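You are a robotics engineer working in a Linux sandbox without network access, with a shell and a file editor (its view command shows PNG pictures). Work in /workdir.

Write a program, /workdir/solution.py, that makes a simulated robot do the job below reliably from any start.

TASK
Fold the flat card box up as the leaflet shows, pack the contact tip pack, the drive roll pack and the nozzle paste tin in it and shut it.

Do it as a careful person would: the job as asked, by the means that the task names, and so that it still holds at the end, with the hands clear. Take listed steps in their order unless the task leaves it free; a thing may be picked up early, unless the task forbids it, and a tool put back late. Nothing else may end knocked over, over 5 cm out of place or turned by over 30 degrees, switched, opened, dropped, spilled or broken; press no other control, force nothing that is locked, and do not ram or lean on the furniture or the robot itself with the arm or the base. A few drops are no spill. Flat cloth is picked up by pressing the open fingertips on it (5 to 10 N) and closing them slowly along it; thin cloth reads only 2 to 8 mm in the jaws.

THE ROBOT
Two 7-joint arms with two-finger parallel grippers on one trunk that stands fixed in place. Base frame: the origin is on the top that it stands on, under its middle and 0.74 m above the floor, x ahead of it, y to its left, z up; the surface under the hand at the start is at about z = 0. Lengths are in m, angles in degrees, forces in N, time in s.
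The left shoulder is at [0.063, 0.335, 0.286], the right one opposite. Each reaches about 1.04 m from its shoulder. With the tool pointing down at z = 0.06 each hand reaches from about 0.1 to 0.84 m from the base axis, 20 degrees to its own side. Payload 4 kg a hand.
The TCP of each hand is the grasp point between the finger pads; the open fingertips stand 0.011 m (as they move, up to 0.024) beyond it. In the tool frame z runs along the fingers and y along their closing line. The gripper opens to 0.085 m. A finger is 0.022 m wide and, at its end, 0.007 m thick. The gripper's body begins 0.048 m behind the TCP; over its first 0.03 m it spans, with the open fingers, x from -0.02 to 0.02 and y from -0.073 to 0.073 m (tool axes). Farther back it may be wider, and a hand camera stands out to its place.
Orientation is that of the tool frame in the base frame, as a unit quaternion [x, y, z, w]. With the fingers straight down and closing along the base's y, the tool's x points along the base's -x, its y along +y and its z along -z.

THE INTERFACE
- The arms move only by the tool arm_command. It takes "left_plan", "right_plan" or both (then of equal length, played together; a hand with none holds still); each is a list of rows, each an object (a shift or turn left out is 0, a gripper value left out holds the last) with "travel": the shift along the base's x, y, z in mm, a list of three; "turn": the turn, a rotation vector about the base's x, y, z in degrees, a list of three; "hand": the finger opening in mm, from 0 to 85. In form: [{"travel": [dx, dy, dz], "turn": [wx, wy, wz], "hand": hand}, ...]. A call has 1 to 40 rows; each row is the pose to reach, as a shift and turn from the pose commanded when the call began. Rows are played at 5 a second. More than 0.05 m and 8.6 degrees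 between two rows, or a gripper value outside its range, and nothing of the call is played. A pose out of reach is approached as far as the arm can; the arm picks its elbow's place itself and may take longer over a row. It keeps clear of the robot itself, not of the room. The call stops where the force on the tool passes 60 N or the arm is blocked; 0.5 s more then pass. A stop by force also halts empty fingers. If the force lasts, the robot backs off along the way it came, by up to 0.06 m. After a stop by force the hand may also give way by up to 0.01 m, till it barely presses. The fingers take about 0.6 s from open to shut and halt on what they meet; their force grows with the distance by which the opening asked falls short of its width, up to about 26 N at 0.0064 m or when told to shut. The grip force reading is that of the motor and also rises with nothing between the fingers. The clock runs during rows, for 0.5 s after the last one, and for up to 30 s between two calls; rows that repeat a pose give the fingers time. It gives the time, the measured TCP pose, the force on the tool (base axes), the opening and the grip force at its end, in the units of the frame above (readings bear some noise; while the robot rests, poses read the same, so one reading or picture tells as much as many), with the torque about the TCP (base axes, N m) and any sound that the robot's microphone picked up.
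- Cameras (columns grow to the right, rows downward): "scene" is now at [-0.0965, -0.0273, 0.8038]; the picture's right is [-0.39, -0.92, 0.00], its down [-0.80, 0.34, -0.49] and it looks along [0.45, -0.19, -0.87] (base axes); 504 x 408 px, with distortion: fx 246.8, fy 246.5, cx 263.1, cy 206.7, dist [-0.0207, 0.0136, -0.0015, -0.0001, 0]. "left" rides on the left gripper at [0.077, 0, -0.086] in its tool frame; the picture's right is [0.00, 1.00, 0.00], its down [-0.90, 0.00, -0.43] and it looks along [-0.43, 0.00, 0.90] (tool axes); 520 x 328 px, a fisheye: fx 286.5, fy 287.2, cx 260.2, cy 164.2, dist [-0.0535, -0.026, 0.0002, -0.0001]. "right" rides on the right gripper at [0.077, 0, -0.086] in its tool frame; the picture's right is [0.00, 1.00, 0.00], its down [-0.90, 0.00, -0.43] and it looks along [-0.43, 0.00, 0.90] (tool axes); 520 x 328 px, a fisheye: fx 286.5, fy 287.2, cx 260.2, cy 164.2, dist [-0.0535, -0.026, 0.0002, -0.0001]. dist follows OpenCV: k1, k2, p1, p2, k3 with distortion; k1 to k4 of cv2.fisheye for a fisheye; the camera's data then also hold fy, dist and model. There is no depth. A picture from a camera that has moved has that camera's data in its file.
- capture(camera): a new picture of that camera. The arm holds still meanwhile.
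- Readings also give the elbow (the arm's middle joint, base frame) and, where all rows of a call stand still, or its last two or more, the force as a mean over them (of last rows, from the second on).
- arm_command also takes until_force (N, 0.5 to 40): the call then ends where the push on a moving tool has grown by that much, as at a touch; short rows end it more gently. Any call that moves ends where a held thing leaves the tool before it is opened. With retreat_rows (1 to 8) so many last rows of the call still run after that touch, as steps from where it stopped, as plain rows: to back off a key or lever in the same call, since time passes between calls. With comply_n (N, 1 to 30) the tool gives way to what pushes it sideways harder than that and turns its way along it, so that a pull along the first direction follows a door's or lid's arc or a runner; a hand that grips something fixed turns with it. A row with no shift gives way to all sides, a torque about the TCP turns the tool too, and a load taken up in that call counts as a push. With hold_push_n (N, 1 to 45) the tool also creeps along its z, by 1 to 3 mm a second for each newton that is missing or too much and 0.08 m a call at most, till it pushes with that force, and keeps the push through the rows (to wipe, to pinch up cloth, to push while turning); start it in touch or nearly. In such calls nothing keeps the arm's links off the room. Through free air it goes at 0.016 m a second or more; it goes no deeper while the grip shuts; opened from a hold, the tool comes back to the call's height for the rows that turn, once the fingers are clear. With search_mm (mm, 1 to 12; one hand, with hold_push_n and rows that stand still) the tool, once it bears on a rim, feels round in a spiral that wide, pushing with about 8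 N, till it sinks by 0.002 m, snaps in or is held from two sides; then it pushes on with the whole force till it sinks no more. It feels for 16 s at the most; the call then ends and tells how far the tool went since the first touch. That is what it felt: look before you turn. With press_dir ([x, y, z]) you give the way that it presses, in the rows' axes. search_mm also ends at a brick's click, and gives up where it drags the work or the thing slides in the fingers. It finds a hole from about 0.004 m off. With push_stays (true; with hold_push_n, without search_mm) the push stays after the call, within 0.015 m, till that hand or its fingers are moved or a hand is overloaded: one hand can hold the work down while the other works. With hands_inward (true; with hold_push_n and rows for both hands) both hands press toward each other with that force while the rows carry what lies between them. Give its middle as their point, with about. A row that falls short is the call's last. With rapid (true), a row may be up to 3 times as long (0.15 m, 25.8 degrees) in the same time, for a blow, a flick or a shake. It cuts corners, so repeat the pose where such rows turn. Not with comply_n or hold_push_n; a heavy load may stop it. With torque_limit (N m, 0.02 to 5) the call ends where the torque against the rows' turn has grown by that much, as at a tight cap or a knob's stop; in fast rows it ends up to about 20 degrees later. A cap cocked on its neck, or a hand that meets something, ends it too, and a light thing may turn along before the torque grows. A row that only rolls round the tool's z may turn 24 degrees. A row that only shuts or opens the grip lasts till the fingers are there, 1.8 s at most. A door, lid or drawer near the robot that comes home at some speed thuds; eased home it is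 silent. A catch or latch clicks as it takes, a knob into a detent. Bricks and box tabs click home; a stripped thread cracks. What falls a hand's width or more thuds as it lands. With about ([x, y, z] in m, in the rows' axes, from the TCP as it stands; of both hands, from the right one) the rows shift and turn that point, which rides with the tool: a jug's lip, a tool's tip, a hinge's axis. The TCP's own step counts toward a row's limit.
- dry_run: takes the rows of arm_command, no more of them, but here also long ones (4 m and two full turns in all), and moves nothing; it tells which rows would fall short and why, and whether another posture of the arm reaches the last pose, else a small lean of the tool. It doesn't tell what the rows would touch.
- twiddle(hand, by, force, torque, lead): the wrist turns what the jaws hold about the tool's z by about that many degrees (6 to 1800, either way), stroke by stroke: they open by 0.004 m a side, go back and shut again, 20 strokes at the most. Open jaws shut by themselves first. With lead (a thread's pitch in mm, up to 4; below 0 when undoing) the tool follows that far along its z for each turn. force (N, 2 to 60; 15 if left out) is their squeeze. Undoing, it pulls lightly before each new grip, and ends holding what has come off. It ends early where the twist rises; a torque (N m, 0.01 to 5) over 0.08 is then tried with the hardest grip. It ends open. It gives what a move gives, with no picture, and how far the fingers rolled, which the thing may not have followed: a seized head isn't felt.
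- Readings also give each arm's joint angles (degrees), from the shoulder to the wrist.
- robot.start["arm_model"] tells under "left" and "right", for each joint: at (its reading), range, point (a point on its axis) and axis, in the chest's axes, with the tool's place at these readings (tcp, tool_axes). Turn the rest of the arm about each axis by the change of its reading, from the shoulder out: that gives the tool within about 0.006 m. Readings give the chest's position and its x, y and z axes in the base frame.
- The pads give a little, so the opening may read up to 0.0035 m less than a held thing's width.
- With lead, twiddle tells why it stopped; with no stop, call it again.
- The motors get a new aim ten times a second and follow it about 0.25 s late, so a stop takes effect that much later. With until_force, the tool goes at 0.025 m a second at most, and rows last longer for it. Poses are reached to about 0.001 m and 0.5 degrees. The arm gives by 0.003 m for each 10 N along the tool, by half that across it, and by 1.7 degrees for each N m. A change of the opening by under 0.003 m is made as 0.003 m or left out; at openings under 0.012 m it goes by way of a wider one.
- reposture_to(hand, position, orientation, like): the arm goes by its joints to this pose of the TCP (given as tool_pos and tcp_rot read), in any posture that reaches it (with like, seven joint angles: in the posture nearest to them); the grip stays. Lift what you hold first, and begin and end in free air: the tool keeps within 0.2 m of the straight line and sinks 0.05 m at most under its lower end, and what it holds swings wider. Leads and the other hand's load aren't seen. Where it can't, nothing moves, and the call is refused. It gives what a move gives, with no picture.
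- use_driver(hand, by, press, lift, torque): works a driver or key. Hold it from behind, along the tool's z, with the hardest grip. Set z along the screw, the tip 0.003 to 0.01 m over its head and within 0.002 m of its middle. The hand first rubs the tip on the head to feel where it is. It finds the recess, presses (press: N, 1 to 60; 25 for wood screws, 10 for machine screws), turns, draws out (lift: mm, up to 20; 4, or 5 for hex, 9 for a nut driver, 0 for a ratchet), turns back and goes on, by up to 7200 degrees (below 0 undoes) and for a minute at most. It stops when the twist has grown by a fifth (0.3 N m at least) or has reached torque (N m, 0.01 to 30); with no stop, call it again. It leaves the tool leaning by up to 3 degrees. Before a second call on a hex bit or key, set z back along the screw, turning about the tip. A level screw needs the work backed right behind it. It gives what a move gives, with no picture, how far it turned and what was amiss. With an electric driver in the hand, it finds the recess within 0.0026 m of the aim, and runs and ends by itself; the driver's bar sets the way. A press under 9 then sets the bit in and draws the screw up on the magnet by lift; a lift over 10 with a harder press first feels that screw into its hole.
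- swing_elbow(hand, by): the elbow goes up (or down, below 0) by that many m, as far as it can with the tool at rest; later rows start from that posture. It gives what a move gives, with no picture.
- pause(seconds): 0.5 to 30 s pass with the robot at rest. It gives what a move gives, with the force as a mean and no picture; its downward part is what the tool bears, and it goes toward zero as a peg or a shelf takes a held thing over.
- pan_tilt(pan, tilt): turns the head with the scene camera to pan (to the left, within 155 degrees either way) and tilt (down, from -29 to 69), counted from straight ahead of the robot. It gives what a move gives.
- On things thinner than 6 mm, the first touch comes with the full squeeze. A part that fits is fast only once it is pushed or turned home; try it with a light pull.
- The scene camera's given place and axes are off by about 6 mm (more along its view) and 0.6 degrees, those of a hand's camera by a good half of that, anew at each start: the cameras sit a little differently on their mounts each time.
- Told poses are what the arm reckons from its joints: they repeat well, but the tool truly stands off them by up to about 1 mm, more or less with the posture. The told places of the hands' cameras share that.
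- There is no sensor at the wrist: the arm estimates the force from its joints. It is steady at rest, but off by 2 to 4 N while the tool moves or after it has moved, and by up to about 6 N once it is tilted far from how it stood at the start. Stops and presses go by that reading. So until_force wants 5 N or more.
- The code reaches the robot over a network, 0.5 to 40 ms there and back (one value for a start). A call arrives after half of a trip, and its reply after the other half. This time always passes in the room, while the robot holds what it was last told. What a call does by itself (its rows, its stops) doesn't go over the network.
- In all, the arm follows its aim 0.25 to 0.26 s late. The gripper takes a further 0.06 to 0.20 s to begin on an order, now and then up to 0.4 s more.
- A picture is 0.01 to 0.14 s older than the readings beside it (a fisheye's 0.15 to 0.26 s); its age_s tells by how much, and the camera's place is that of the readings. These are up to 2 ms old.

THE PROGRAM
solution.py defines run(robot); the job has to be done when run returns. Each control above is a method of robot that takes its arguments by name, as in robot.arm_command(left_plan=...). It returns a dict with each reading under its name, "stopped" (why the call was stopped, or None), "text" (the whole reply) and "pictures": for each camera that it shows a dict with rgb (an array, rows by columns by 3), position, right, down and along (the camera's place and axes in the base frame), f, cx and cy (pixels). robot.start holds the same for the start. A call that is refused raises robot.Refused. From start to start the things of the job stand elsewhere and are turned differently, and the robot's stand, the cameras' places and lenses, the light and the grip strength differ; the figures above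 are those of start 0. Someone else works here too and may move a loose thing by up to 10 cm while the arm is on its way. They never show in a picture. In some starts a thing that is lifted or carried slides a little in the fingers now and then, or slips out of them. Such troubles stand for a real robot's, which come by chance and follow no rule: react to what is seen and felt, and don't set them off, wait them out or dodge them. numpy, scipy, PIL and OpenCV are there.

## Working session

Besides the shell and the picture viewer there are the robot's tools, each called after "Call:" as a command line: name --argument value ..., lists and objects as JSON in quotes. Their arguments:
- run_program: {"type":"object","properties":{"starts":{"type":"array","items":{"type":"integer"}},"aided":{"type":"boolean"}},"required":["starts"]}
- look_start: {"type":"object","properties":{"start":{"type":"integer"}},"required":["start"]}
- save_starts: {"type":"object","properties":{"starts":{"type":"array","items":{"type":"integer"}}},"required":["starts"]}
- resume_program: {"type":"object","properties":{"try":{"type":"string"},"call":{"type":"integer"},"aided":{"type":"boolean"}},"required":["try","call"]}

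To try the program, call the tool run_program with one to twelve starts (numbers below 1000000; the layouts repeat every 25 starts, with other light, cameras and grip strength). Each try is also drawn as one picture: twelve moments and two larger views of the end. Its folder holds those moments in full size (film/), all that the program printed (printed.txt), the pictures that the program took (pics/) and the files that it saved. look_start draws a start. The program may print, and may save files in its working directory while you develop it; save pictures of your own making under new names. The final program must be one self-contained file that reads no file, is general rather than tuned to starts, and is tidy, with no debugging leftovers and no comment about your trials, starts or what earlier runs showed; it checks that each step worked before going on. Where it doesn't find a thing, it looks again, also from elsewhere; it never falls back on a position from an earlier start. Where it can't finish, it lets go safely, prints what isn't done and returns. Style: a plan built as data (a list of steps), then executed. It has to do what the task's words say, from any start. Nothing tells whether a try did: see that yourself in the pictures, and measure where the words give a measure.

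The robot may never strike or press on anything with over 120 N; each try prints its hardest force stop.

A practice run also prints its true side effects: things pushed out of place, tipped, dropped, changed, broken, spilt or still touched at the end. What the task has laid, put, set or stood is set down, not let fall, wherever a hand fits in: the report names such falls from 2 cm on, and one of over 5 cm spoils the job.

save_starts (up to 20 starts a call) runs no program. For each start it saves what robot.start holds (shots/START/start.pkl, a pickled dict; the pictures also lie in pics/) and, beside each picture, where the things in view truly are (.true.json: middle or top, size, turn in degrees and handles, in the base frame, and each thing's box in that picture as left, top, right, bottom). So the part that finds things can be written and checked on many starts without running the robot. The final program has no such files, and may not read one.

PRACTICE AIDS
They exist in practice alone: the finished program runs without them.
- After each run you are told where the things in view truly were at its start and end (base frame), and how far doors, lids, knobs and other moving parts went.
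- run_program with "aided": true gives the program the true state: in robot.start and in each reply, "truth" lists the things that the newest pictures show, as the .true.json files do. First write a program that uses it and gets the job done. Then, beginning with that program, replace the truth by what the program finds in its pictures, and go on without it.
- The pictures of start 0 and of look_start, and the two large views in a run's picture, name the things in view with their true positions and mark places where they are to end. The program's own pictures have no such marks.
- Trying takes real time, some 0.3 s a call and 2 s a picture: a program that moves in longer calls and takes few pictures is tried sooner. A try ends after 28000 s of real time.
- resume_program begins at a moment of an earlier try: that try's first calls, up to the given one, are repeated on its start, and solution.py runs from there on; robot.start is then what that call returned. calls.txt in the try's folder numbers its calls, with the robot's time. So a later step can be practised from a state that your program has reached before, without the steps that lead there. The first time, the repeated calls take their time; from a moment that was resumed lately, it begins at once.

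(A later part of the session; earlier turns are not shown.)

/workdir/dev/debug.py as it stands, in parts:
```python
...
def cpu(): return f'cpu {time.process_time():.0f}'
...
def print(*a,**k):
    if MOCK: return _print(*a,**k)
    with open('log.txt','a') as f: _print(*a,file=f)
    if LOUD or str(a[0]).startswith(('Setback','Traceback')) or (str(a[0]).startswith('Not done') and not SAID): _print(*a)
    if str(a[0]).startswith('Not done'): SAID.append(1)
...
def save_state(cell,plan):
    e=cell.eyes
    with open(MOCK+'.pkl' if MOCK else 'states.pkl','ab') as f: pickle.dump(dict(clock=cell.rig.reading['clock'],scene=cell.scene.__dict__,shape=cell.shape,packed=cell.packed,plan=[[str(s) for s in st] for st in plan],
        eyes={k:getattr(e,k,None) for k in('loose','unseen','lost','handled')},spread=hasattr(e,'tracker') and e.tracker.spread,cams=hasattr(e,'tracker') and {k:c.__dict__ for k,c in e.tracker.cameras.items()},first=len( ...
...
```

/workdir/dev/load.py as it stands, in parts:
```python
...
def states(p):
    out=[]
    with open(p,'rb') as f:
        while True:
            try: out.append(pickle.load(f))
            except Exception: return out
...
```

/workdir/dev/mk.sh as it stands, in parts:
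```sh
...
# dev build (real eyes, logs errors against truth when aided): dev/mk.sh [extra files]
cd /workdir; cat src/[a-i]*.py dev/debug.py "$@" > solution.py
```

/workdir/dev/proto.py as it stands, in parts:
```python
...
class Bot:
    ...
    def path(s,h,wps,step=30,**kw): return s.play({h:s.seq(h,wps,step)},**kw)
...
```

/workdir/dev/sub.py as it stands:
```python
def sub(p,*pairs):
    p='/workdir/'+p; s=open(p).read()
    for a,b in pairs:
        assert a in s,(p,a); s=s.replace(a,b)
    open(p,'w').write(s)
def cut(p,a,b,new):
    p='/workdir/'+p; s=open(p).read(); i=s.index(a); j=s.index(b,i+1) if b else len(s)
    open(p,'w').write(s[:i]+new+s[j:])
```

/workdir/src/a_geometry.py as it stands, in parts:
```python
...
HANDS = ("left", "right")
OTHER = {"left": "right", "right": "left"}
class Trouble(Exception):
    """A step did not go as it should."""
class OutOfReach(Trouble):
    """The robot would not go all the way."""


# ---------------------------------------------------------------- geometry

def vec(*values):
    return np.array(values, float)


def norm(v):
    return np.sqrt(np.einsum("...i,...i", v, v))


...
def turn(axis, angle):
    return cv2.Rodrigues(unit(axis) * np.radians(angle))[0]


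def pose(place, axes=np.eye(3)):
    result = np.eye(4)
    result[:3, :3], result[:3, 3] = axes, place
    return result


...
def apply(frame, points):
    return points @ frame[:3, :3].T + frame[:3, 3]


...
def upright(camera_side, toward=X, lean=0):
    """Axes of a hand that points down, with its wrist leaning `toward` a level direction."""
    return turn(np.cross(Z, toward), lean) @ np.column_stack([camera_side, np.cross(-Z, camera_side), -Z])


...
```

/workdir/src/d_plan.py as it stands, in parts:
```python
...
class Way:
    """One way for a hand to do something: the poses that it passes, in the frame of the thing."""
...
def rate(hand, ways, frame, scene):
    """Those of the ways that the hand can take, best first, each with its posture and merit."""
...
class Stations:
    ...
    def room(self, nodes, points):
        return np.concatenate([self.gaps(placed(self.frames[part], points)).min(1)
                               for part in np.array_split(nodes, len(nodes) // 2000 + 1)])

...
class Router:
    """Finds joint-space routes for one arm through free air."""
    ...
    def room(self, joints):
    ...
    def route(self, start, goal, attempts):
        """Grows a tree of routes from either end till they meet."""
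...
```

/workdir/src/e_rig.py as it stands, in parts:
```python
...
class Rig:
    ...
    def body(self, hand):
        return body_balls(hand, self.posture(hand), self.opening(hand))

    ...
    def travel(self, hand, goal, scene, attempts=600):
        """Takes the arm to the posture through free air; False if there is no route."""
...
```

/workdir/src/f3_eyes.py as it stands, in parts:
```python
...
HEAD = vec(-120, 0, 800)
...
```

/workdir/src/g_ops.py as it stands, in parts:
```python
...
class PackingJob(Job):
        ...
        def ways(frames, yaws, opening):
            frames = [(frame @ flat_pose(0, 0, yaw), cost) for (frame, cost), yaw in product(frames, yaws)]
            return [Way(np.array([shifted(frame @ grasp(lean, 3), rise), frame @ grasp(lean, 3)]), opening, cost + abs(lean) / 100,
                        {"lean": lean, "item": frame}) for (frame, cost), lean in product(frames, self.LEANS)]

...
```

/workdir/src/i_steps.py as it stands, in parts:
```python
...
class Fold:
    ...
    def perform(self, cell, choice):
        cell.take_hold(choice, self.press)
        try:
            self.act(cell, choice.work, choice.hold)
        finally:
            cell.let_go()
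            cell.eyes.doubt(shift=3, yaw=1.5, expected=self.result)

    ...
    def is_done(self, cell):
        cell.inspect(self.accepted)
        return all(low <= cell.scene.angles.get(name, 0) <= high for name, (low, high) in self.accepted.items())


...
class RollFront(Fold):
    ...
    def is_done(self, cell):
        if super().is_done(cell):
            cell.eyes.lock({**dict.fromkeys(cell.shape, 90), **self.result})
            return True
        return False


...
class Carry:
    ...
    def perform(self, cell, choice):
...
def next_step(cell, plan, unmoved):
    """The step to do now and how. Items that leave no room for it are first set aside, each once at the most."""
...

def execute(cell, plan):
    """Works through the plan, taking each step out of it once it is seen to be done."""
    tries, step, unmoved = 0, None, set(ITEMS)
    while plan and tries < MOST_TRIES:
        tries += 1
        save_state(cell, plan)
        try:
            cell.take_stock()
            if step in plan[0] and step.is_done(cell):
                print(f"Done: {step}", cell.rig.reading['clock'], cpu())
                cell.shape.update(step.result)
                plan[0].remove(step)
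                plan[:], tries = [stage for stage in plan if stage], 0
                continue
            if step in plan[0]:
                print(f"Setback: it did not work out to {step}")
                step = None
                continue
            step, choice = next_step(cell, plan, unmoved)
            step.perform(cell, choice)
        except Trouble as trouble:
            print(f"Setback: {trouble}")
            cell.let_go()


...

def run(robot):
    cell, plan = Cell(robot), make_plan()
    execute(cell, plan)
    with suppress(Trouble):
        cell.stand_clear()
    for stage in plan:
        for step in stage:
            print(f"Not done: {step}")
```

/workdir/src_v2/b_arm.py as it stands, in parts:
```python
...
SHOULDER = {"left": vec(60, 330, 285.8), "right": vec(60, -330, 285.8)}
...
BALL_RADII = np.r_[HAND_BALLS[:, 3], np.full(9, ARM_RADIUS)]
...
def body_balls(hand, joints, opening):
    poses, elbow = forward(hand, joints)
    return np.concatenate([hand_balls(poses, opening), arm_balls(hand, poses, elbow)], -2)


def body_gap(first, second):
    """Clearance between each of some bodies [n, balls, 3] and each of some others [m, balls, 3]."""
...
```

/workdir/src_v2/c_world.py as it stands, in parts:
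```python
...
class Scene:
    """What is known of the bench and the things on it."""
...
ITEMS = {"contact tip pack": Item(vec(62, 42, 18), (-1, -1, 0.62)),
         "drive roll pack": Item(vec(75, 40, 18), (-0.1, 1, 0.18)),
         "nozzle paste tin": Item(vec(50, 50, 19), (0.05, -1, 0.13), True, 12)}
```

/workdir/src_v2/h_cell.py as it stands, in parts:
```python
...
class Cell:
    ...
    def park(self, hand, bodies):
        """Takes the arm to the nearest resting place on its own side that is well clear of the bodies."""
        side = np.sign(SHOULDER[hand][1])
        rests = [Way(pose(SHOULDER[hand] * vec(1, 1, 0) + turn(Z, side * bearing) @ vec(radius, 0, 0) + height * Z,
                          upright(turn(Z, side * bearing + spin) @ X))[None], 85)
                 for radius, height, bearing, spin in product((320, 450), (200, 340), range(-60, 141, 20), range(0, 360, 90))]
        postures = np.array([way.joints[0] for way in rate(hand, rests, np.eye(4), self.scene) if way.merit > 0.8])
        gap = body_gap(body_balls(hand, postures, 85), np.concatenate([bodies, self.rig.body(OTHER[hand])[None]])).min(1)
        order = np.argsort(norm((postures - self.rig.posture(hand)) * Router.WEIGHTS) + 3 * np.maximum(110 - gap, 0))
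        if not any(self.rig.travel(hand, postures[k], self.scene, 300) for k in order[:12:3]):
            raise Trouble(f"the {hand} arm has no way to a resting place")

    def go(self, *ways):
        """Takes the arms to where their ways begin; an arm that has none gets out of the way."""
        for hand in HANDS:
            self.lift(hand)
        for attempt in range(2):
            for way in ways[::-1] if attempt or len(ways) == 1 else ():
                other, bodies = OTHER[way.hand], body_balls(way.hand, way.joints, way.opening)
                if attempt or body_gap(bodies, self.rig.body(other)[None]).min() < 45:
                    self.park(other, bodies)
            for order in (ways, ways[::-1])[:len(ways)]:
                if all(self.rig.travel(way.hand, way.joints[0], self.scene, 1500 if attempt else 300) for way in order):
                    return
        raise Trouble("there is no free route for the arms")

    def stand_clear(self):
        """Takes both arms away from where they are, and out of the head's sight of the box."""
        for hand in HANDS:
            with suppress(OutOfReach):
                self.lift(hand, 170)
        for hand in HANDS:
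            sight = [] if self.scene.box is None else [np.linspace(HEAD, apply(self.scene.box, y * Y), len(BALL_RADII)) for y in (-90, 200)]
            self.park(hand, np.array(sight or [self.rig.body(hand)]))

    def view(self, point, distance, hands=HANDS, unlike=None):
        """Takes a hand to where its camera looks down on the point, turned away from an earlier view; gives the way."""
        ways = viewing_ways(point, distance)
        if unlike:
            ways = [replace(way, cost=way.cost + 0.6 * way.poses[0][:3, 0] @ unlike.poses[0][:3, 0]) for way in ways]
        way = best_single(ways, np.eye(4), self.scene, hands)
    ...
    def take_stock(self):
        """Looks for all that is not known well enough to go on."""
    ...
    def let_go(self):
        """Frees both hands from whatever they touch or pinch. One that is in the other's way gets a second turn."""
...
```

View /workdir/runs/071_start10/film.png

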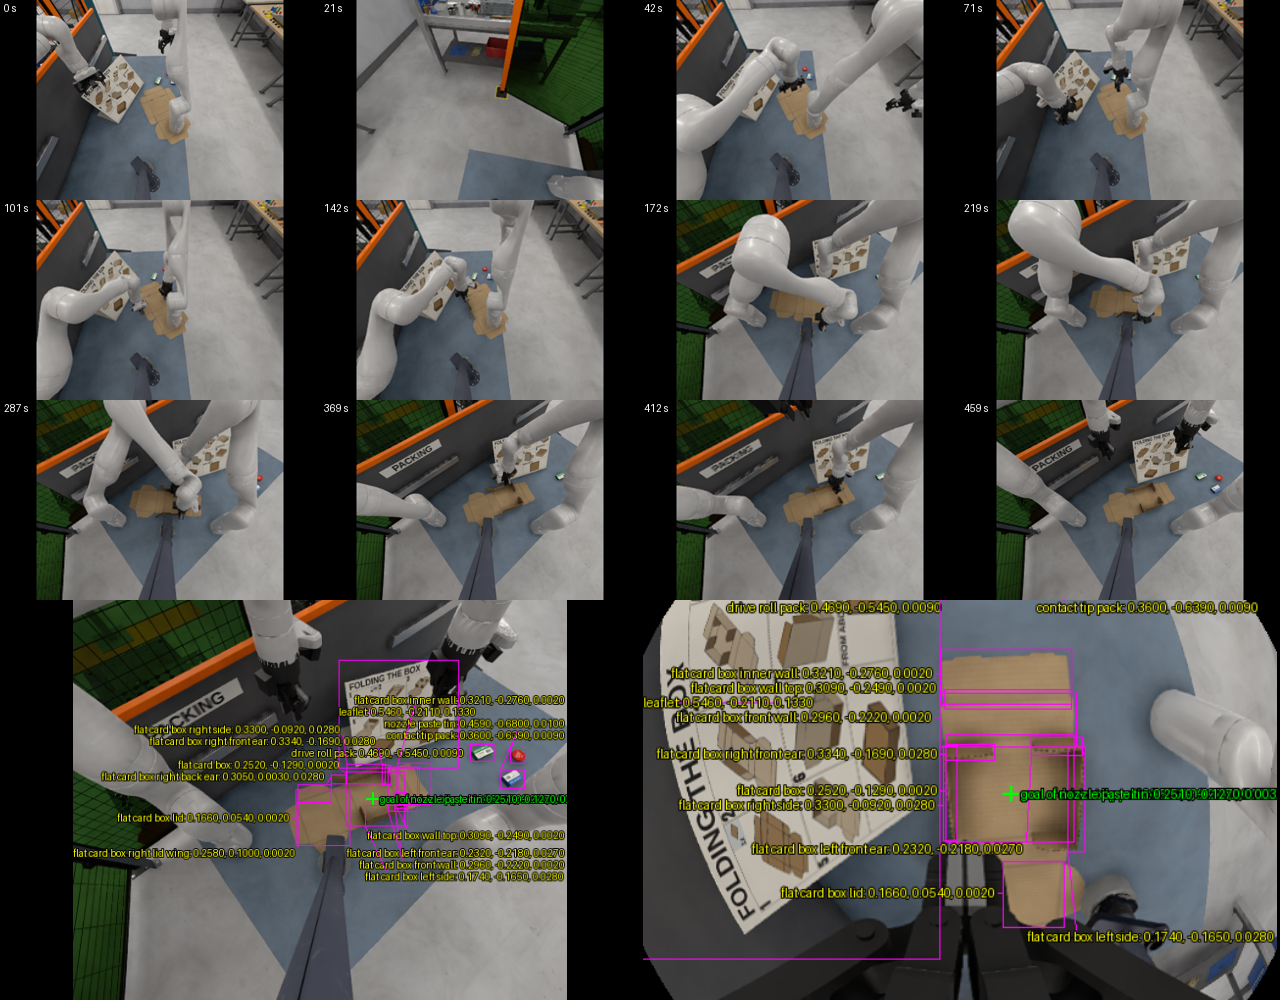

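```bash
cd /workdir; export OMP_NUM_THREADS=1 OPENBLAS_NUM_THREADS=1; tail -16 runs/071_start10/calls.txt; cat > /tmp/t.py <<'E'
import sys; sys.path.insert(0,'/workdir/dev')
from load import *
L=[json.loads(l) for l in open('/workdir/runs/071_start10/contact.txt')]
for r in L[-28:]:
    print(r['t'],r['h'],np.array(r['m'])[:3,3],np.array(r['m'])[:3,2],np.array(r['q']),r['w'],r['stop'])
E
python3 /tmp/t.py
```

```text
219 422.3 s arm_command
220 423.6 s arm_command
221 424.3 s arm_command
222 425.8 s arm_command
223 428.9 s arm_command
224 430.6 s arm_command
225 433.4 s arm_command
226 437.3 s arm_command
227 442.8 s arm_command
228 444.7 s arm_command
229 446.8 s arm_command
230 449.0 s arm_command
231 453.2 s reposture_to
232 455.1 s reposture_to
233 456.6 s reposture_to
234 458.5 s reposture_to
424.3 left [ 60.  -89.9  74.7] [ 0.3  0.1 -0.9] [ 86.   40.4 -24.1  98.2  33.4  61.7 -62. ] 0.0 None
424.3 right [ 271.4 -169.2    2.4] [-0.2 -0.1 -1. ] [ 34.8  35.1   0.5 128.3  -4.7  28.3 -95.1] 0.0 None
425.8 left [ 77.  -82.3  11.7] [ 0.3  0.1 -0.9] [ 86.2  45.9 -20.6 102.5  37.9  52.3 -65.6] 0.0 None
425.8 right [ 271.4 -169.2    2.4] [-0.2 -0.1 -1. ] [ 34.8  35.1   0.5 128.2  -4.7  28.3 -95.1] 0.0 None
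428.9 left [162.7 -55.2  24.2] [ 0.  0. -1.] [ 57.1  39.1 -28.1 113.9  34.4  36.  -43.9] 0.0 None
428.9 right [ 271.4 -169.2    2.4] [-0.2 -0.1 -1. ] [ 34.8  35.1   0.5 128.3  -4.7  28.3 -95.1] 0.0 None
430.6 left [134.6 -68.5  23.7] [ 0.  0. -1.] [ 61.8  39.7 -27.9 112.3  33.6  37.  -47.2] 0.0644 None
430.6 right [ 271.4 -169.2    2.4] [-0.2 -0.1 -1. ] [ 34.8  35.1   0.5 128.2  -4.7  28.3 -95.1] 0.0 None
433.4 left [ 155.8 -123.    26. ] [ 0.  0. -1.] [ 60.6  44.8 -29.  100.   31.3  44.8 -41.3] 0.0084 None
433.4 right [ 271.5 -169.3    2.4] [-0.2 -0.1 -1. ] [ 34.8  35.1   0.5 128.3  -4.7  28.3 -95.1] 0.0 None
437.3 left [ 159.9 -129.4   66.2] [ 0.  0. -1.] [ 59.5  41.2 -30.9  97.7  28.8  50.  -38.7] 0.036 None
437.3 right [ 271.5 -169.2    2.4] [-0.2 -0.1 -1. ] [ 34.8  35.1   0.5 128.2  -4.7  28.3 -95.1] 0.0 None
442.8 left [ 158.7 -130.3   84.8] [ 0.  0. -1.] [ 59.4  39.4 -31.4  96.5  27.3  52.5 -37.4] 0.03 None
442.8 right [ 271.6 -169.2    2.4] [-0.2 -0.1 -1. ] [ 34.8  35.1   0.5 128.2  -4.7  28.3 -95.1] 0.0 None
444.7 left [ 158.7 -130.3   84.7] [ 0.  0. -1.] [ 59.4  39.4 -31.4  96.5  27.3  52.5 -37.4] 0.03 None
444.7 right [ 271.1 -169.5   80.2] [-0.2 -0.1 -1. ] [ 36.   22.9   1.9 124.9  -3.8  43.7 -96.2] 0.0 None
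446.8 left [ 159.4 -130.4  169.9] [ 0.  0. -1.] [ 56.6  33.  -35.8  90.1  22.9  64.7 -33.3] 0.03 None
446.8 right [ 271.3 -169.5   80.1] [-0.2 -0.1 -1. ] [ 35.9  23.    1.9 124.9  -3.8  43.8 -96.2] 0.0 None
449.0 left [ 159.1 -130.3  169.7] [ 0.  0. -1.] [ 56.6  33.1 -35.8  90.   22.9  64.8 -33.3] 0.03 None
449.0 right [ 271.6 -169.6  170.4] [-0.2 -0.1 -1. ] [ 36.4  12.2   2.4 117.4  -2.7  62.  -97.6] 0.0 None
453.2 left [122.7 -75.5 267.2] [ 0.2 -0.2 -1. ] [ 54.3  11.9 -40.8 101.   19.7  63.1  30.9] 0.03 None
453.2 right [ 271.5 -169.6  170. ] [-0.2 -0.1 -1. ] [ 36.4  12.3   2.4 117.4  -2.7  62.  -97.6] 0.0 None
455.1 left [229.6  37.2 257.8] [ 0.   0.2 -1. ] [ 47.9  12.8 -20.8  98.5   9.4  77.2  13.5] 0.03 None
455.1 right [ 271.6 -169.6  170. ] [-0.2 -0.1 -1. ] [ 36.4  12.3   2.4 117.3  -2.7  62.  -97.6] 0.0 None
456.6 left [306.  124.8 340.1] [ 0. -0. -1.] [32.3  1.2 -7.5 94.8  0.2 83.9  0.3] 0.03 None
456.6 right [ 271.4 -169.5  170.1] [-0.2 -0.1 -1. ] [ 36.4  12.3   2.4 117.3  -2.7  62.  -97.6] 0.0 None
458.5 left [305.6 124.2 339. ] [ 0. -0. -1.] [32.3  1.2 -7.6 94.9  0.1 83.7  0.2] 0.03 None
458.5 right [ 360.7 -220.6  340.2] [ 0.  0. -1.] [ 27.8   0.7   8.3  95.3  -0.2  83.9 -89.3] 0.0 None
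```

```bash
cd /workdir; export OMP_NUM_THREADS=1 OPENBLAS_NUM_THREADS=1; tail -9 runs/071_start10/log.txt | cut -c1-200; sed -n 200,217p runs/071_start10/calls.txt | tr '\n' ';'; cat > /tmp/t.py <<'E'
import sys; sys.path.insert(0,'/workdir/dev')
from load import *
L=[json.loads(l) for l in open('/workdir/runs/071_start10/contact.txt')]
for r in L:
    if 292<r['t']<420: print(r['t'],r['h'],np.array(r['m'])[:3,3],np.array(r['m'])[:3,2],np.array(r['q']),r['w'],r['stop'])
E
python3 /tmp/t.py | awk 'NR<=14 || NR%6<2'
```

```text
Not done: bend the lid's flap up as a handle
Not done: fold the back wall up and lay the lid back
Not done: fold the lid's right wing
Not done: fold the lid's left wing
Not done: fold the lid's flap
Not done: pack the contact tip pack
Not done: pack the drive roll pack
Not done: pack the nozzle paste tin
Not done: shut the lid and tuck it in
200 375.9 s reposture_to;201 379.7 s reposture_to;202 380.4 s reposture_to;203 385.7 s reposture_to;204 386.5 s reposture_to;205 389.2 s reposture_to;206 401.2 s reposture_to;207 403.1 s reposture_to;208 405.0 s reposture_to;209 406.9 s reposture_to;210 408.3 s reposture_to;211 412.4 s reposture_to;212 416.4 s reposture_to;213 418.4 s reposture_to;214 419.5 s arm_command;215 420.6 s pause;216 420.6 s capture;217 420.7 s capture;293.7 left [123.6 -74.8  84.9] [ 0. -0. -1.] [ 48.3  39.8 -51.8 109.3  42.6  52.  -30.6] 0.03 None
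293.7 right [260.9 -41.7  80.4] [-0.2  0.  -1. ] [ 45.8  28.   -1.2 114.7 -11.7  44.9 -39.4] 0.0 None
294.7 left [123.6 -74.8  84.9] [ 0. -0. -1.] [ 48.3  39.8 -51.8 109.3  42.6  52.  -30.6] 0.03 None
294.7 right [260.8 -41.8  79.9] [-0.2  0.  -1. ] [ 45.8  28.1  -1.2 114.6 -11.7  45.  -39.4] 0.0 None
326.2 left [111.5 -72.3 144.7] [ 0.1  0.  -1. ] [ 50.2  34.9 -56.7 104.7  39.4  63.3 -21.3] 0.03 None
326.2 right [260.8 -41.8  79.9] [-0.2  0.  -1. ] [ 45.8  28.1  -1.2 114.6 -11.7  45.  -39.4] 0.0 None
329.0 left [ 66.4  51.2 391. ] [ 0. -0. -1.] [ 44.9  -7.4 -38.6  91.8  -2.3  91.6 -31.2] 0.03 None
329.0 right [260.8 -41.7  80. ] [-0.2  0.  -1. ] [ 45.8  28.1  -1.2 114.6 -11.7  45.  -39.4] 0.0 None
330.6 left [206.6  12.7 675. ] [ 0.6 -0.6 -0.6] [ 38.8 -23.1 -25.5  72.1   9.2  76.9 -18.4] 0.03 None
330.6 right [260.8 -41.7  80. ] [-0.2  0.  -1. ] [ 45.8  28.1  -1.2 114.6 -11.7  45.  -39.4] 0.0 None
332.2 left [ 154.   252.  1008.8] [ 0.9 -0.4  0.3] [ 32.8 -38.9 -12.   52.6  20.1  62.   -5.6] 0.03 None
332.2 right [260.8 -41.6  80. ] [-0.2  0.  -1. ] [ 45.8  28.1  -1.2 114.6 -11.7  45.  -39.4] 0.0 None
338.0 left [-189.3  607.7 1108. ] [0.5 0.2 0.9] [ 26.4 -55.3   2.1  35.1  31.   45.1   6.5] 0.03 None
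338.0 right [260.8 -41.8  80. ] [-0.2  0.  -1. ] [ 45.8  28.1  -1.2 114.6 -11.7  45.  -39.4] 0.0 None
343.0 right [260.8 -41.8  79.9] [-0.2  0.  -1. ] [ 45.8  28.1  -1.2 114.6 -11.7  45.  -39.4] 0.0 None
344.9 left [-149.4  493.7  976. ] [0.3 0.9 0.3] [-31.2 -49.4  14.3  45.4  24.2  69.4  -8. ] 0.03 None
349.3 right [260.8 -41.7  80. ] [-0.2  0.  -1. ] [ 45.8  28.1  -1.2 114.6 -11.7  45.  -39.4] 0.0 None
352.4 left [-285.1  619.5  339.5] [ 0.  0. -1.] [-137.3   18.9    4.3   73.1   -1.4   88.2  -88.7] 0.03 None
357.8 right [298.  -41.8  85.8] [ 0. -0. -1.] [ 49.4  25.2  -1.3 116.6   1.1  38.1  36.9] 0.0 None
359.0 left [-284.7  619.6  339.7] [ 0. -0. -1.] [-137.3   18.8    4.3   73.1   -1.4   88.2  -88.7] 0.03 None
361.7 right [299.1 -41.7  23.6] [ 0. -0. -1.] [ 49.3  33.5  -1.3 119.5   1.8  27.1  36.3] 0.0448 None
362.8 left [-284.7  619.6  339.7] [ 0. -0. -1.] [-137.3   18.8    4.3   73.1   -1.4   88.2  -88.7] 0.03 None
366.7 right [330.9 -91.5  23.7] [ 0. -0. -1.] [ 34.2  33.   -9.6 121.9  12.4  25.9  61.7] 0.03 None
367.8 left [-284.7  619.6  339.7] [ 0. -0. -1.] [-137.3   18.8    4.3   73.1   -1.4   88.2  -88.7] 0.03 None
372.1 right [ 320.8 -112.6   85. ] [-0. -0. -1.] [ 32.   24.2  -9.6 119.7   5.7  39.2  27.7] 0.03 None
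375.9 left [-284.7  619.6  339.7] [ 0. -0. -1.] [-137.3   18.8    4.3   73.1   -1.4   88.2  -88.7] 0.03 None
380.4 right [ 272.8 -168.2   79.3] [-0.2 -0.1 -1. ] [ 35.   23.5   0.8 124.3  -3.4  44.  -96.4] 0.03 None
385.7 left [-284.7  619.6  339.7] [ 0. -0. -1.] [-137.3   18.8    4.3   73.1   -1.4   88.2  -88.7] 0.03 None
389.2 right [ 272.7 -167.8   79.1] [-0.2 -0.1 -1. ] [ 35.1  23.5   0.7 124.3  -3.2  44.  -96.9] 0.03 None
401.2 left [-309.4  499.6  596.8] [-0.5  0.  -0.8] [-117.    -2.    20.2   58.9   22.2   97.1  -89.6] 0.03 None
405.0 right [ 273.  -167.9   79.4] [-0.2 -0.1 -1. ] [ 35.1  23.5   0.7 124.3  -3.2  44.  -96.9] 0.03 None
406.9 left [122.8 410.4 655.5] [ 0.5  0.5 -0.6] [ -44.5  -44.1    2.9   70.2   -0.4  104.  -109.4] 0.03 None
412.4 right [ 273.  -167.9   79.4] [-0.2 -0.1 -1. ] [ 35.1  23.5   0.7 124.3  -3.2  44.  -96.9] 0.03 None
416.4 left [147.1 -26.4 219.6] [ 0.3 -0.  -0.9] [ 71.5  12.6 -25.4 109.7  27.   62.3 -72.2] 0.03 None
419.5 right [ 273.  -167.9   79.3] [-0.2 -0.1 -1. ] [ 35.1  23.5   0.7 124.3  -3.2  44.  -96.9] 0.0 None
```

```bash
cd /workdir; export OMP_NUM_THREADS=1 OPENBLAS_NUM_THREADS=1; cat > /tmp/t.py <<'E'
import sys; sys.path.insert(0,'/workdir/dev')
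from load import *
S=[s for s in states('/workdir/runs/071_start10/states.pkl') if abs(s['clock']-294.7)<.1][-1]
sc=Scene(); sc.__dict__.update(S['scene'])
ql=vec(48.3,39.8,-51.8,109.3,42.6,52.,-30.6); qr=vec(45.8,28.1,-1.2,114.6,-11.7,45.,-39.4)
bodies=body_balls('right',np.array([[49.4,25.2,-1.3,116.6,1.1,38.1,36.9],[49.3,33.5,-1.3,119.5,1.8,27.1,36.3],[34.2,33.,-9.6,121.9,12.4,25.9,61.7],qr]),45)
hand='left'; side=1
rests = [Way(pose(SHOULDER[hand] * vec(1, 1, 0) + turn(Z, side * bearing) @ vec(radius, 0, 0) + height * Z,
                          upright(turn(Z, side * bearing + spin) @ X))[None], 85,detail=(radius,height,bearing,spin))
                 for radius, height, bearing, spin in product((240,320, 450), (200, 340,480), range(-100, 141, 20), range(0, 360, 90))]
W=[w for w in rate(hand,rests,np.eye(4),sc) if w.merit>.8]
P=np.array([w.joints[0] for w in W]); gap=body_gap(body_balls(hand,P,85),bodies).min(1); d=norm((P-ql)*Router.WEIGHTS)
for k in np.argsort(d+3*np.maximum(110-gap,0))[:30:2]:
    t=time.time(); r=Router(hand,sc,30,body_balls('right',qr,0),15).route(ql,P[k],300)
    print(W[k].detail,round(gap[k]),round(d[k]),r and len(r),round(time.time()-t,1))
print(Router(hand,sc,30,body_balls('right',qr,0),15).room(ql[None]))
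E
python3 /tmp/t.py
```

```text
(240, 340, -80, 90) 115 86 3 0.2
(240, 200, -80, 270) 115 87 5 0.2
(240, 340, -40, 270) 108 86 5 0.4
(240, 340, -100, 90) 160 95 4 0.2
(240, 340, -80, 0) 104 84 4 0.1
(240, 340, -40, 0) 95 79 6 0.2
(320, 340, -80, 270) 78 87 3 0.2
(320, 200, -80, 270) 75 81 3 0.2
(240, 340, -60, 90) 74 81 5 0.2
(450, 200, -100, 0) 73 81 2 0.0
(450, 200, 140, 0) 380 198 None 1.3
(450, 200, 140, 90) 380 199 None 1.2
(320, 200, 140, 90) 350 200 None 1.2
(320, 340, 140, 0) 336 202 None 1.1
(450, 340, 140, 0) 372 202 None 1.1
[27.1]
```

```bash
cd /workdir; python3 - <<'E'
import re,sys
sys.path.insert(0,'dev')
from sub import sub,cut
sub('src/h_cell.py',('product((320, 450), (200, 340), range(-60, 141, 20), range(0, 360, 90))','product((240, 330, 450), (200, 340), range(-100, 141, 20), range(0, 360, 90))'),
('''        order = np.argsort(norm((postures - self.rig.posture(hand)) * Router.WEIGHTS) + 3 * np.maximum(110 - gap, 0))
        if not any(self.rig.travel(hand, postures[k], self.scene, 300) for k in order[:12:3]):
            raise Trouble(f"the {hand} arm has no way to a resting place")
''','''        cost = norm((postures - self.rig.posture(hand)) * Router.WEIGHTS) + 3 * np.maximum(100 - gap, 0)
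        for _ in range(6):
            posture = postures[cost.argmin()]
            if self.rig.travel(hand, posture, self.scene, 400):
                return
            cost += np.maximum(120 - 2 * norm((postures - posture) * Router.WEIGHTS), 0)
        raise Trouble(f"the {hand} arm has no way to a resting place")
'''))
cut('src/h_cell.py','        for attempt in range(2):\n            for way in ways[::-1]','    def stand_clear','''        for attempt in range(3):
            with suppress(NoRoute):
                if attempt == 2:
                    self.stand_clear()
                for way in ways[::-1] if attempt or len(ways) == 1 else ():
                    other, bodies = OTHER[way.hand], body_balls(way.hand, way.joints, way.opening)
                    if attempt or body_gap(bodies, self.rig.body(other)[None]).min() < 45:
                        self.park(other, bodies)
                for order in (ways, ways[::-1])[:len(ways)]:
                    if all(self.rig.travel(way.hand, way.joints[0], self.scene, 1500 if attempt else 300) for way in order):
                        return
        raise NoRoute("there is no free route for the arms")

''')
sub('src/h_cell.py',('raise Trouble(f"the {hand} arm has no way','raise NoRoute(f"the {hand} arm has no way'),
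('''        for hand in HANDS:
            sight = [] if self.scene.box is None else [np.linspace(HEAD, apply(self.scene.box, y * Y), len(BALL_RADII)) for y in (-90, 200)]
            self.park(hand, np.array(sight or [self.rig.body(hand)]))
''','''        sight = [] if self.scene.box is None else [np.linspace(HEAD, apply(self.scene.box, y * Y), len(BALL_RADII)) for y in (-90, 200)]
        waiting = list(HANDS)
        for hand in HANDS + HANDS[:1]:
            if hand in waiting:
                with suppress(NoRoute):
                    self.park(hand, np.array(sight or [self.rig.body(hand)]))
                    waiting.remove(hand)
'''))
sub('src/a_geometry.py',('''    """The robot would not go all the way."""
''','''    """The robot would not go all the way."""


class NoRoute(Trouble):
    """No way through free air was found."""
'''))
cut('src/i_steps.py','def execute(','def run(','''MOST_ATTEMPTS = 9


def execute(cell, plan):
    """Works through the plan, taking each step out of it once it is seen to be done."""
    attempts, step, unmoved = 0, None, set(ITEMS)
    while plan and attempts <= MOST_ATTEMPTS:
        save_state(cell, plan)
        try:
            cell.take_stock()
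            if step in plan[0] and step.is_done(cell):
                print(f"Done: {step}", cell.rig.reading['clock'], cpu())
                cell.shape.update(step.result)
                plan[0].remove(step)
                plan[:], attempts = [stage for stage in plan if stage], 0
                continue
            if attempts < MOST_ATTEMPTS:
                if step in plan[0]:
                    print(f"Once more: {step}")
                step, choice = next_step(cell, plan, unmoved)
                step.perform(cell, choice)
        except Trouble as trouble:
            print(f"Setback: {trouble}")
            cell.let_go()
        attempts += 1


''')
sub('dev/debug.py',("startswith(('Setback','Traceback'))","startswith(('Setback','Traceback','Once more'))"))
E
for s in 13 17 24; do echo "== $s"; sed -n '/choice fold the back wall/,/choice pack/p' runs/071_start$s/log.txt | grep -v "overfold\|tip up" | cut -c1-170; done
```

```text
== 13
choice fold the back wall up and lay the lid back 0.89 right [  0. 332.   3.] [ 0.  0. -1.] hold [0.  0.  7.8] [ 0.3  0.3 -0.9]
  look 39 t634 1x1 m0.97 sd1.0 err [-0.2 -0.1] 0.3
  peek gripped flap=90 lid=0 [ 1.2  4.1 31.2] [-1.2 -2.5 -0.5]
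  peek upright back=90 flap=-22 lid=22 [ 1.1  3.5 30.7] [ 0.7 -6.9 -8.4]
  look 40 t657 1x1 m0.97 sd1.0 err [-0.6 -0.2] 0.2 back 6(6) c70 lid 12(10) c42 flap 35(36) c30
Done: fold the back wall up and lay the lid back 656.6 cpu 40
choice fold the lid's flap 0.84 right [  0. 332.   3.] [ 0.  0. -1.] hold [  0.  185.   10.1] [ 0.   0.6 -0.8]
  look 41 t666 1x1 m0.93 sd1.1 err [-1.2 -0.3] 0.2
  look 42 t687 1x1 m0.95 sd1.3 err [-1.6 -0.7] -0.3 flap 68(70) c9
Done: fold the lid's flap 687.4 cpu 41
choice fold the lid's right wing 0.82 right [141. 200.   3.] [ 0.  -0.2 -1. ] hold [  0.  185.   10.1] [ 0.   0.6 -0.8]
  look 43 t699 1x1 m0.94 sd1.0 err [-1.7 -0.2] -0.4
  look 44 t716 LOST 1x4 m0.66 sd3.6 err [-1.4 -2.2] -1.4 TILT 13 Rwing 28(16)! c-98?
Setback: the box is not where it was
  look 45 t749 4x1 m0.93 sd2.2 err [0.1 1.3] -0.1 Rwing 24(16) c0?
  look 46 t757 1x1 m0.96 sd1.4 err [0.  0.3] -0.4 Rwing 21(16) c1?
   inspect Rwing
  look 47 t770 1x1 m0.97 sd1.0 err [ 0.3 -0.4] -0.4 Rwing 16(16) c6
Setback: it did not work out to fold the lid's right wing
choice fold the lid's right wing 0.82 right [141. 200.   3.] [ 0.  -0.2 -1. ] hold [  0.  185.   10.1] [ 0.   0.6 -0.8]
  look 48 t786 1x1 m0.95 sd1.0 err [-1.4 -0.4] -0.5
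  look 49 t801 1x4 m0.87 sd1.7 err [-5.3  5. ] -1.3 TILT 13 back 2(7) Rwing 35(34) c-133?
Setback: the box is not where it was
  look 50 t809 1x1 m0.93 sd1.2 err [-2.  -1.5] 0.2 Rwing 34(34) c-70?
   inspect Rwing
  look 51 t826 1x1 m0.95 sd1.0 err [-0.  -1.2] 0.4 Rwing 33(34) c18
Setback: it did not work out to fold the lid's right wing
choice fold the lid's right wing 0.82 right [141. 200.   3.] [ 0.  -0.2 -1. ] hold [  0.  185.   10.1] [ 0.   0.6 -0.8]
  look 52 t841 1x1 m0.93 sd1.1 err [-1.5 -1.3] 0.4
  look 53 t863 1x1 m0.94 sd1.9 err [-0.5 -1. ] 0.2 Rwing 93(94) c10
Done: fold the lid's right wing 862.6 cpu 62
slide left 0.92 [22. -0.] -27 pinch
  look 54 t882 1x1 m0.95 sd1.0 err [-1. -0.] 0.2
  look 55 t891 1x1 m0.95 sd1.0 err [-0.3 -1. ] 0.0
choice fold the lid's left wing 0.81 right [-141.  200.    3.] [ 0.  -0.2 -1. ] hold [ 25.  185.   10.1] [ 0.   0.6 -0.8]
  look 56 t902 1x1 m0.98 sd0.9 err [-0.1 -1.1] 0.1
  look 57 t918 1x1 m0.91 sd1.1 err [1.9 0.3] 0.8 TILT 13 back -0(7) lid 0(6) Lwing 33(31) c-167?
  look 58 t937 1x1 m0.97 sd1.0 err [ 0.  -0.3] -0.5 Lwing 93(93) c-162?
   inspect Lwing
  look 59 t953 1x1 m0.98 sd1.0 err [0.8 0.4] -0.5 Lwing 94(93) c17
Done: fold the lid's left wing 952.7 cpu 67
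choice pack the contact tip pack 0.64 right [153.  270.8   7.5] [-0.3  0.2 -0.9]
== 17
choice fold the back wall up and lay the lid back 0.89 right [  0. 332.   3.] [ 0.  0. -1.] hold [0.  0.  7.8] [ 0.3  0.3 -0.9]
  look 46 t712 1x1 m0.97 sd0.9 err [1.1 0.3] -0.2
  peek gripped flap=89 lid=1 [-2.2  5.3 33.2] [-2.5 -0.9  0.4]
  peek upright back=90 flap=-21 lid=21 [-2.5  4.8 32.8] [ 5.5 -5.  -8.7]
  look 47 t734 1x1 m0.97 sd1.0 err [0.7 0.4] -0.0 back 6(6) c50 lid 12(11) c27 flap 33(34) c21
Done: fold the back wall up and lay the lid back 734.0 cpu 53
choice fold the lid's flap 0.85 right [  0. 332.   3.] [ 0.  0. -1.] hold [  0.  185.   10.1] [ 0.   0.6 -0.8]
  look 48 t744 1x1 m0.95 sd1.0 err [ 0.5 -0. ] -0.0
  look 49 t765 1x1 m0.94 sd1.1 err [-0.5 -0.2] 0.2 flap 69(70) c17
Done: fold the lid's flap 765.2 cpu 54
choice fold the lid's right wing 0.83 right [141. 200.   3.] [ 0.  -0.2 -1. ] hold [  0.  185.   10.1] [ 0.   0.6 -0.8]
  look 50 t775 1x1 m0.95 sd1.0 err [-0.5 -0.3] 0.1
  look 51 t791 LOST 1x4 m0.71 sd3.6 err [ 1.5 -2. ] -0.9 TILT 14 Rwing 28(12)! c-146?
Setback: the box is not where it was
  look 52 t824 4x1 m0.93 sd2.1 err [ 1.4 -0.2] -0.5 Rwing 10(12) c0?
  look 53 t830 1x1 m0.97 sd1.4 err [ 1.7 -0.3] -0.4 Rwing 14(12) c6
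Setback: it did not work out to fold the lid's right wing
choice fold the lid's right wing 0.83 right [141. 200.   3.] [ 0.  -0.2 -1. ] hold [  0.  185.   10.1] [ 0.   0.6 -0.8]
  look 54 t839 1x1 m0.95 sd1.0 err [ 0.4 -0.8] -0.5
  look 55 t854 LOST 1x4 m0.69 sd3.6 err [ 4.5 -2.4] -0.5 TILT 14 back 6(7) c-108 lid 11(7) c-108 flap 69(70) c-108 Rwing 28(32) c-108?
Setback: the box is not where it was
  look 56 t889 4x1 m0.93 sd2.2 err [0.9 0.3] 0.0 Rwing 12(32)! c0?
  look 57 t896 1x1 m0.97 sd1.4 err [1.  0.1] 0.2 Rwing 33(32) c4
Setback: it did not work out to fold the lid's right wing
choice fold the lid's right wing 0.83 right [141. 200.   3.] [ 0.  -0.2 -1. ] hold [-25.  185.   10.1] [ 0.   0.6 -0.8]
  look 58 t907 1x1 m0.97 sd1.0 err [ 0.4 -0. ] 0.2
  look 59 t928 1x1 m0.95 sd1.1 err [-0.2 -0.5] 0.3 Rwing 93(92) c37
Done: fold the lid's right wing 928.2 cpu 75
slide right 0.79 [ 44. 132.] 45 pinch
  look 60 t942 1x1 m0.94 sd1.2 err [-0.7 -0.4] 0.3
  look 61 t951 1x1 m0.97 sd1.2 err [ 0.2 -0.8] -0.3
slide right 0.8 [-15.5 -16.4] 63 pinch
  look 62 t955 1x1 m0.96 sd1.2 err [ 0.1 -0.9] -0.4
  look 63 t964 1x1 m0.96 sd1.2 err [-0.3 -2.1] 0.1
slide right 0.83 [-29.4  56.7] 72 pinch
  look 64 t969 1x1 m0.97 sd1.0 err [-0.  -1.5] 0.1
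  look 65 t978 1x1 m0.95 sd1.4 err [-0.1 -1.2] -0.3
choice fold the lid's left wing 0.68 left [-141.  220.    3.] [ 0.  -0.2 -1. ] hold [  0.  220.   10.1] [-0.6  0.  -0.8]
  look 66 t997 1x1 m0.91 sd1.1 err [ 0.1 -0.7] -0.2
  look 67 t1013 LOST 1x4 m0.72 sd3.6 err [ 0.2 -1.1] 0.8 TILT 15 Lwing 28(30) c2?
Setback: the box is not where it was
  look 68 t1050 4x1 m0.97 sd2.5 err [ 0.  -0.9] 0.5 Lwing 30(30) c21
  look 69 t1057 1x1 m0.97 sd1.5 err [-0.5 -0.8] 0.5
Setback: it did not work out to fold the lid's left wing
choice fold the lid's left wing 0.68 left [-141.  220.    3.] [ 0.  -0.2 -1. ] hold [  0.  220.   10.1] [-0.6  0.  -0.8]
  look 70 t1069 1x1 m0.91 sd1.1 err [-0.2 -0.5] 0.5
  look 71 t1090 1x1 m0.90 sd1.2 err [-0.6 -0.7] 0.4 Lwing 93(93) c9
Done: fold the lid's left wing 1090.4 cpu 91
choice pack the contact tip pack 0.56 right [206.4 310.9   7.5] [ 0.3  0.3 -0.9]
== 24
choice fold the back wall up and lay the lid back 0.87 right [  0. 332.   3.] [ 0.  0. -1.] hold [0.  0.  7.8] [-0.3  0.3 -0.9]
  look 41 t634 1x1 m0.98 sd0.8 err [-1.1 -0.3] 0.0
  peek gripped back=0 flap=89 lid=1 [ 1.4  4.2 34.3] [ 0.2 -1.8  1.2]
  peek upright back=91 flap=-21 lid=21 [ 1.2  4.1 34.3] [ 4.9 -4.  -8.7]
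  look 42 t657 1x1 m0.98 sd0.9 err [-1.2  0.1] 0.0 back 6(6) c94 lid 12(11) c60 flap 33(35) c22
Done: fold the back wall up and lay the lid back 656.6 cpu 60
choice fold the lid's left wing 0.82 right [-141.  200.    3.] [ 0.  0. -1.] hold [ 50.  185.   10.1] [ 0.   0.6 -0.8]
  look 43 t677 1x1 m0.98 sd0.9 err [-1.1  0.3] 0.1
  look 44 t694 1x1 m0.89 sd1.0 err [-2.2 -0.7] -0.1 TILT 12 back -0(6) lid 0(6) Lwing 33(31) c-172?
  look 45 t713 1x1 m0.97 sd1.1 err [-1.2 -0.1] 0.1 Lwing 93(92) c-44?
   inspect Lwing
  look 46 t729 1x1 m0.97 sd0.9 err [-1.1 -0.3] 0.1 Lwing 93(92) c35
Done: fold the lid's left wing 728.8 cpu 63
choice fold the lid's flap 0.78 right [  0. 332.   3.] [ 0.  0. -1.] hold [  0.  170.   10.1] [ 0.   0.6 -0.8]
  look 47 t739 1x1 m0.97 sd1.0 err [-1.1 -0.6] 0.1
  look 48 t760 1x1 m0.97 sd1.0 err [-1.1 -0.3] 0.1 flap 70(70) c18
Done: fold the lid's flap 760.3 cpu 65
slide left 0.92 [-22.  22.] 27 pinch
  look 49 t772 1x1 m0.98 sd1.0 err [-1.6 -0.6] 0.1
  look 50 t781 1x1 m0.96 sd1.1 err [-1.1 -0.7] 0.2
choice fold the lid's right wing 0.85 right [141. 200.   3.] [ 0.  0. -1.] hold [-25.  185.    7.8] [ 0.3  0.3 -0.9]
  look 51 t796 1x1 m0.95 sd0.9 err [-1.3 -0.5] 0.1
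  look 52 t812 LOST 1x4 m0.68 sd3.6 err [-0.6 -1.7] 0.1 TILT 14 Rwing 28(32) c-213?
Setback: the box is not where it was
  look 53 t848 4x1 m0.97 sd2.0 err [-1.2  0.4] -0.3 Rwing 34 c8
  look 54 t854 1x1 m0.97 sd1.2 err [-1.9  0.9] -0.2
Setback: it did not work out to fold the lid's right wing
choice fold the lid's right wing 0.85 right [141. 200.   3.] [ 0.  0. -1.] hold [-25.  185.    7.8] [ 0.3  0.3 -0.9]
  look 55 t863 1x1 m0.95 sd0.9 err [-1.8  0.3] -0.3
  look 56 t884 1x1 m0.96 sd0.9 err [-1.3 -0.2] 0.3 Rwing 94(94) c21
Done: fold the lid's right wing 884.4 cpu 78
choice pack the contact tip pack 0.71 right [ 451.  -618.5    7.5] [-0.2  0.4 -0.9]
```

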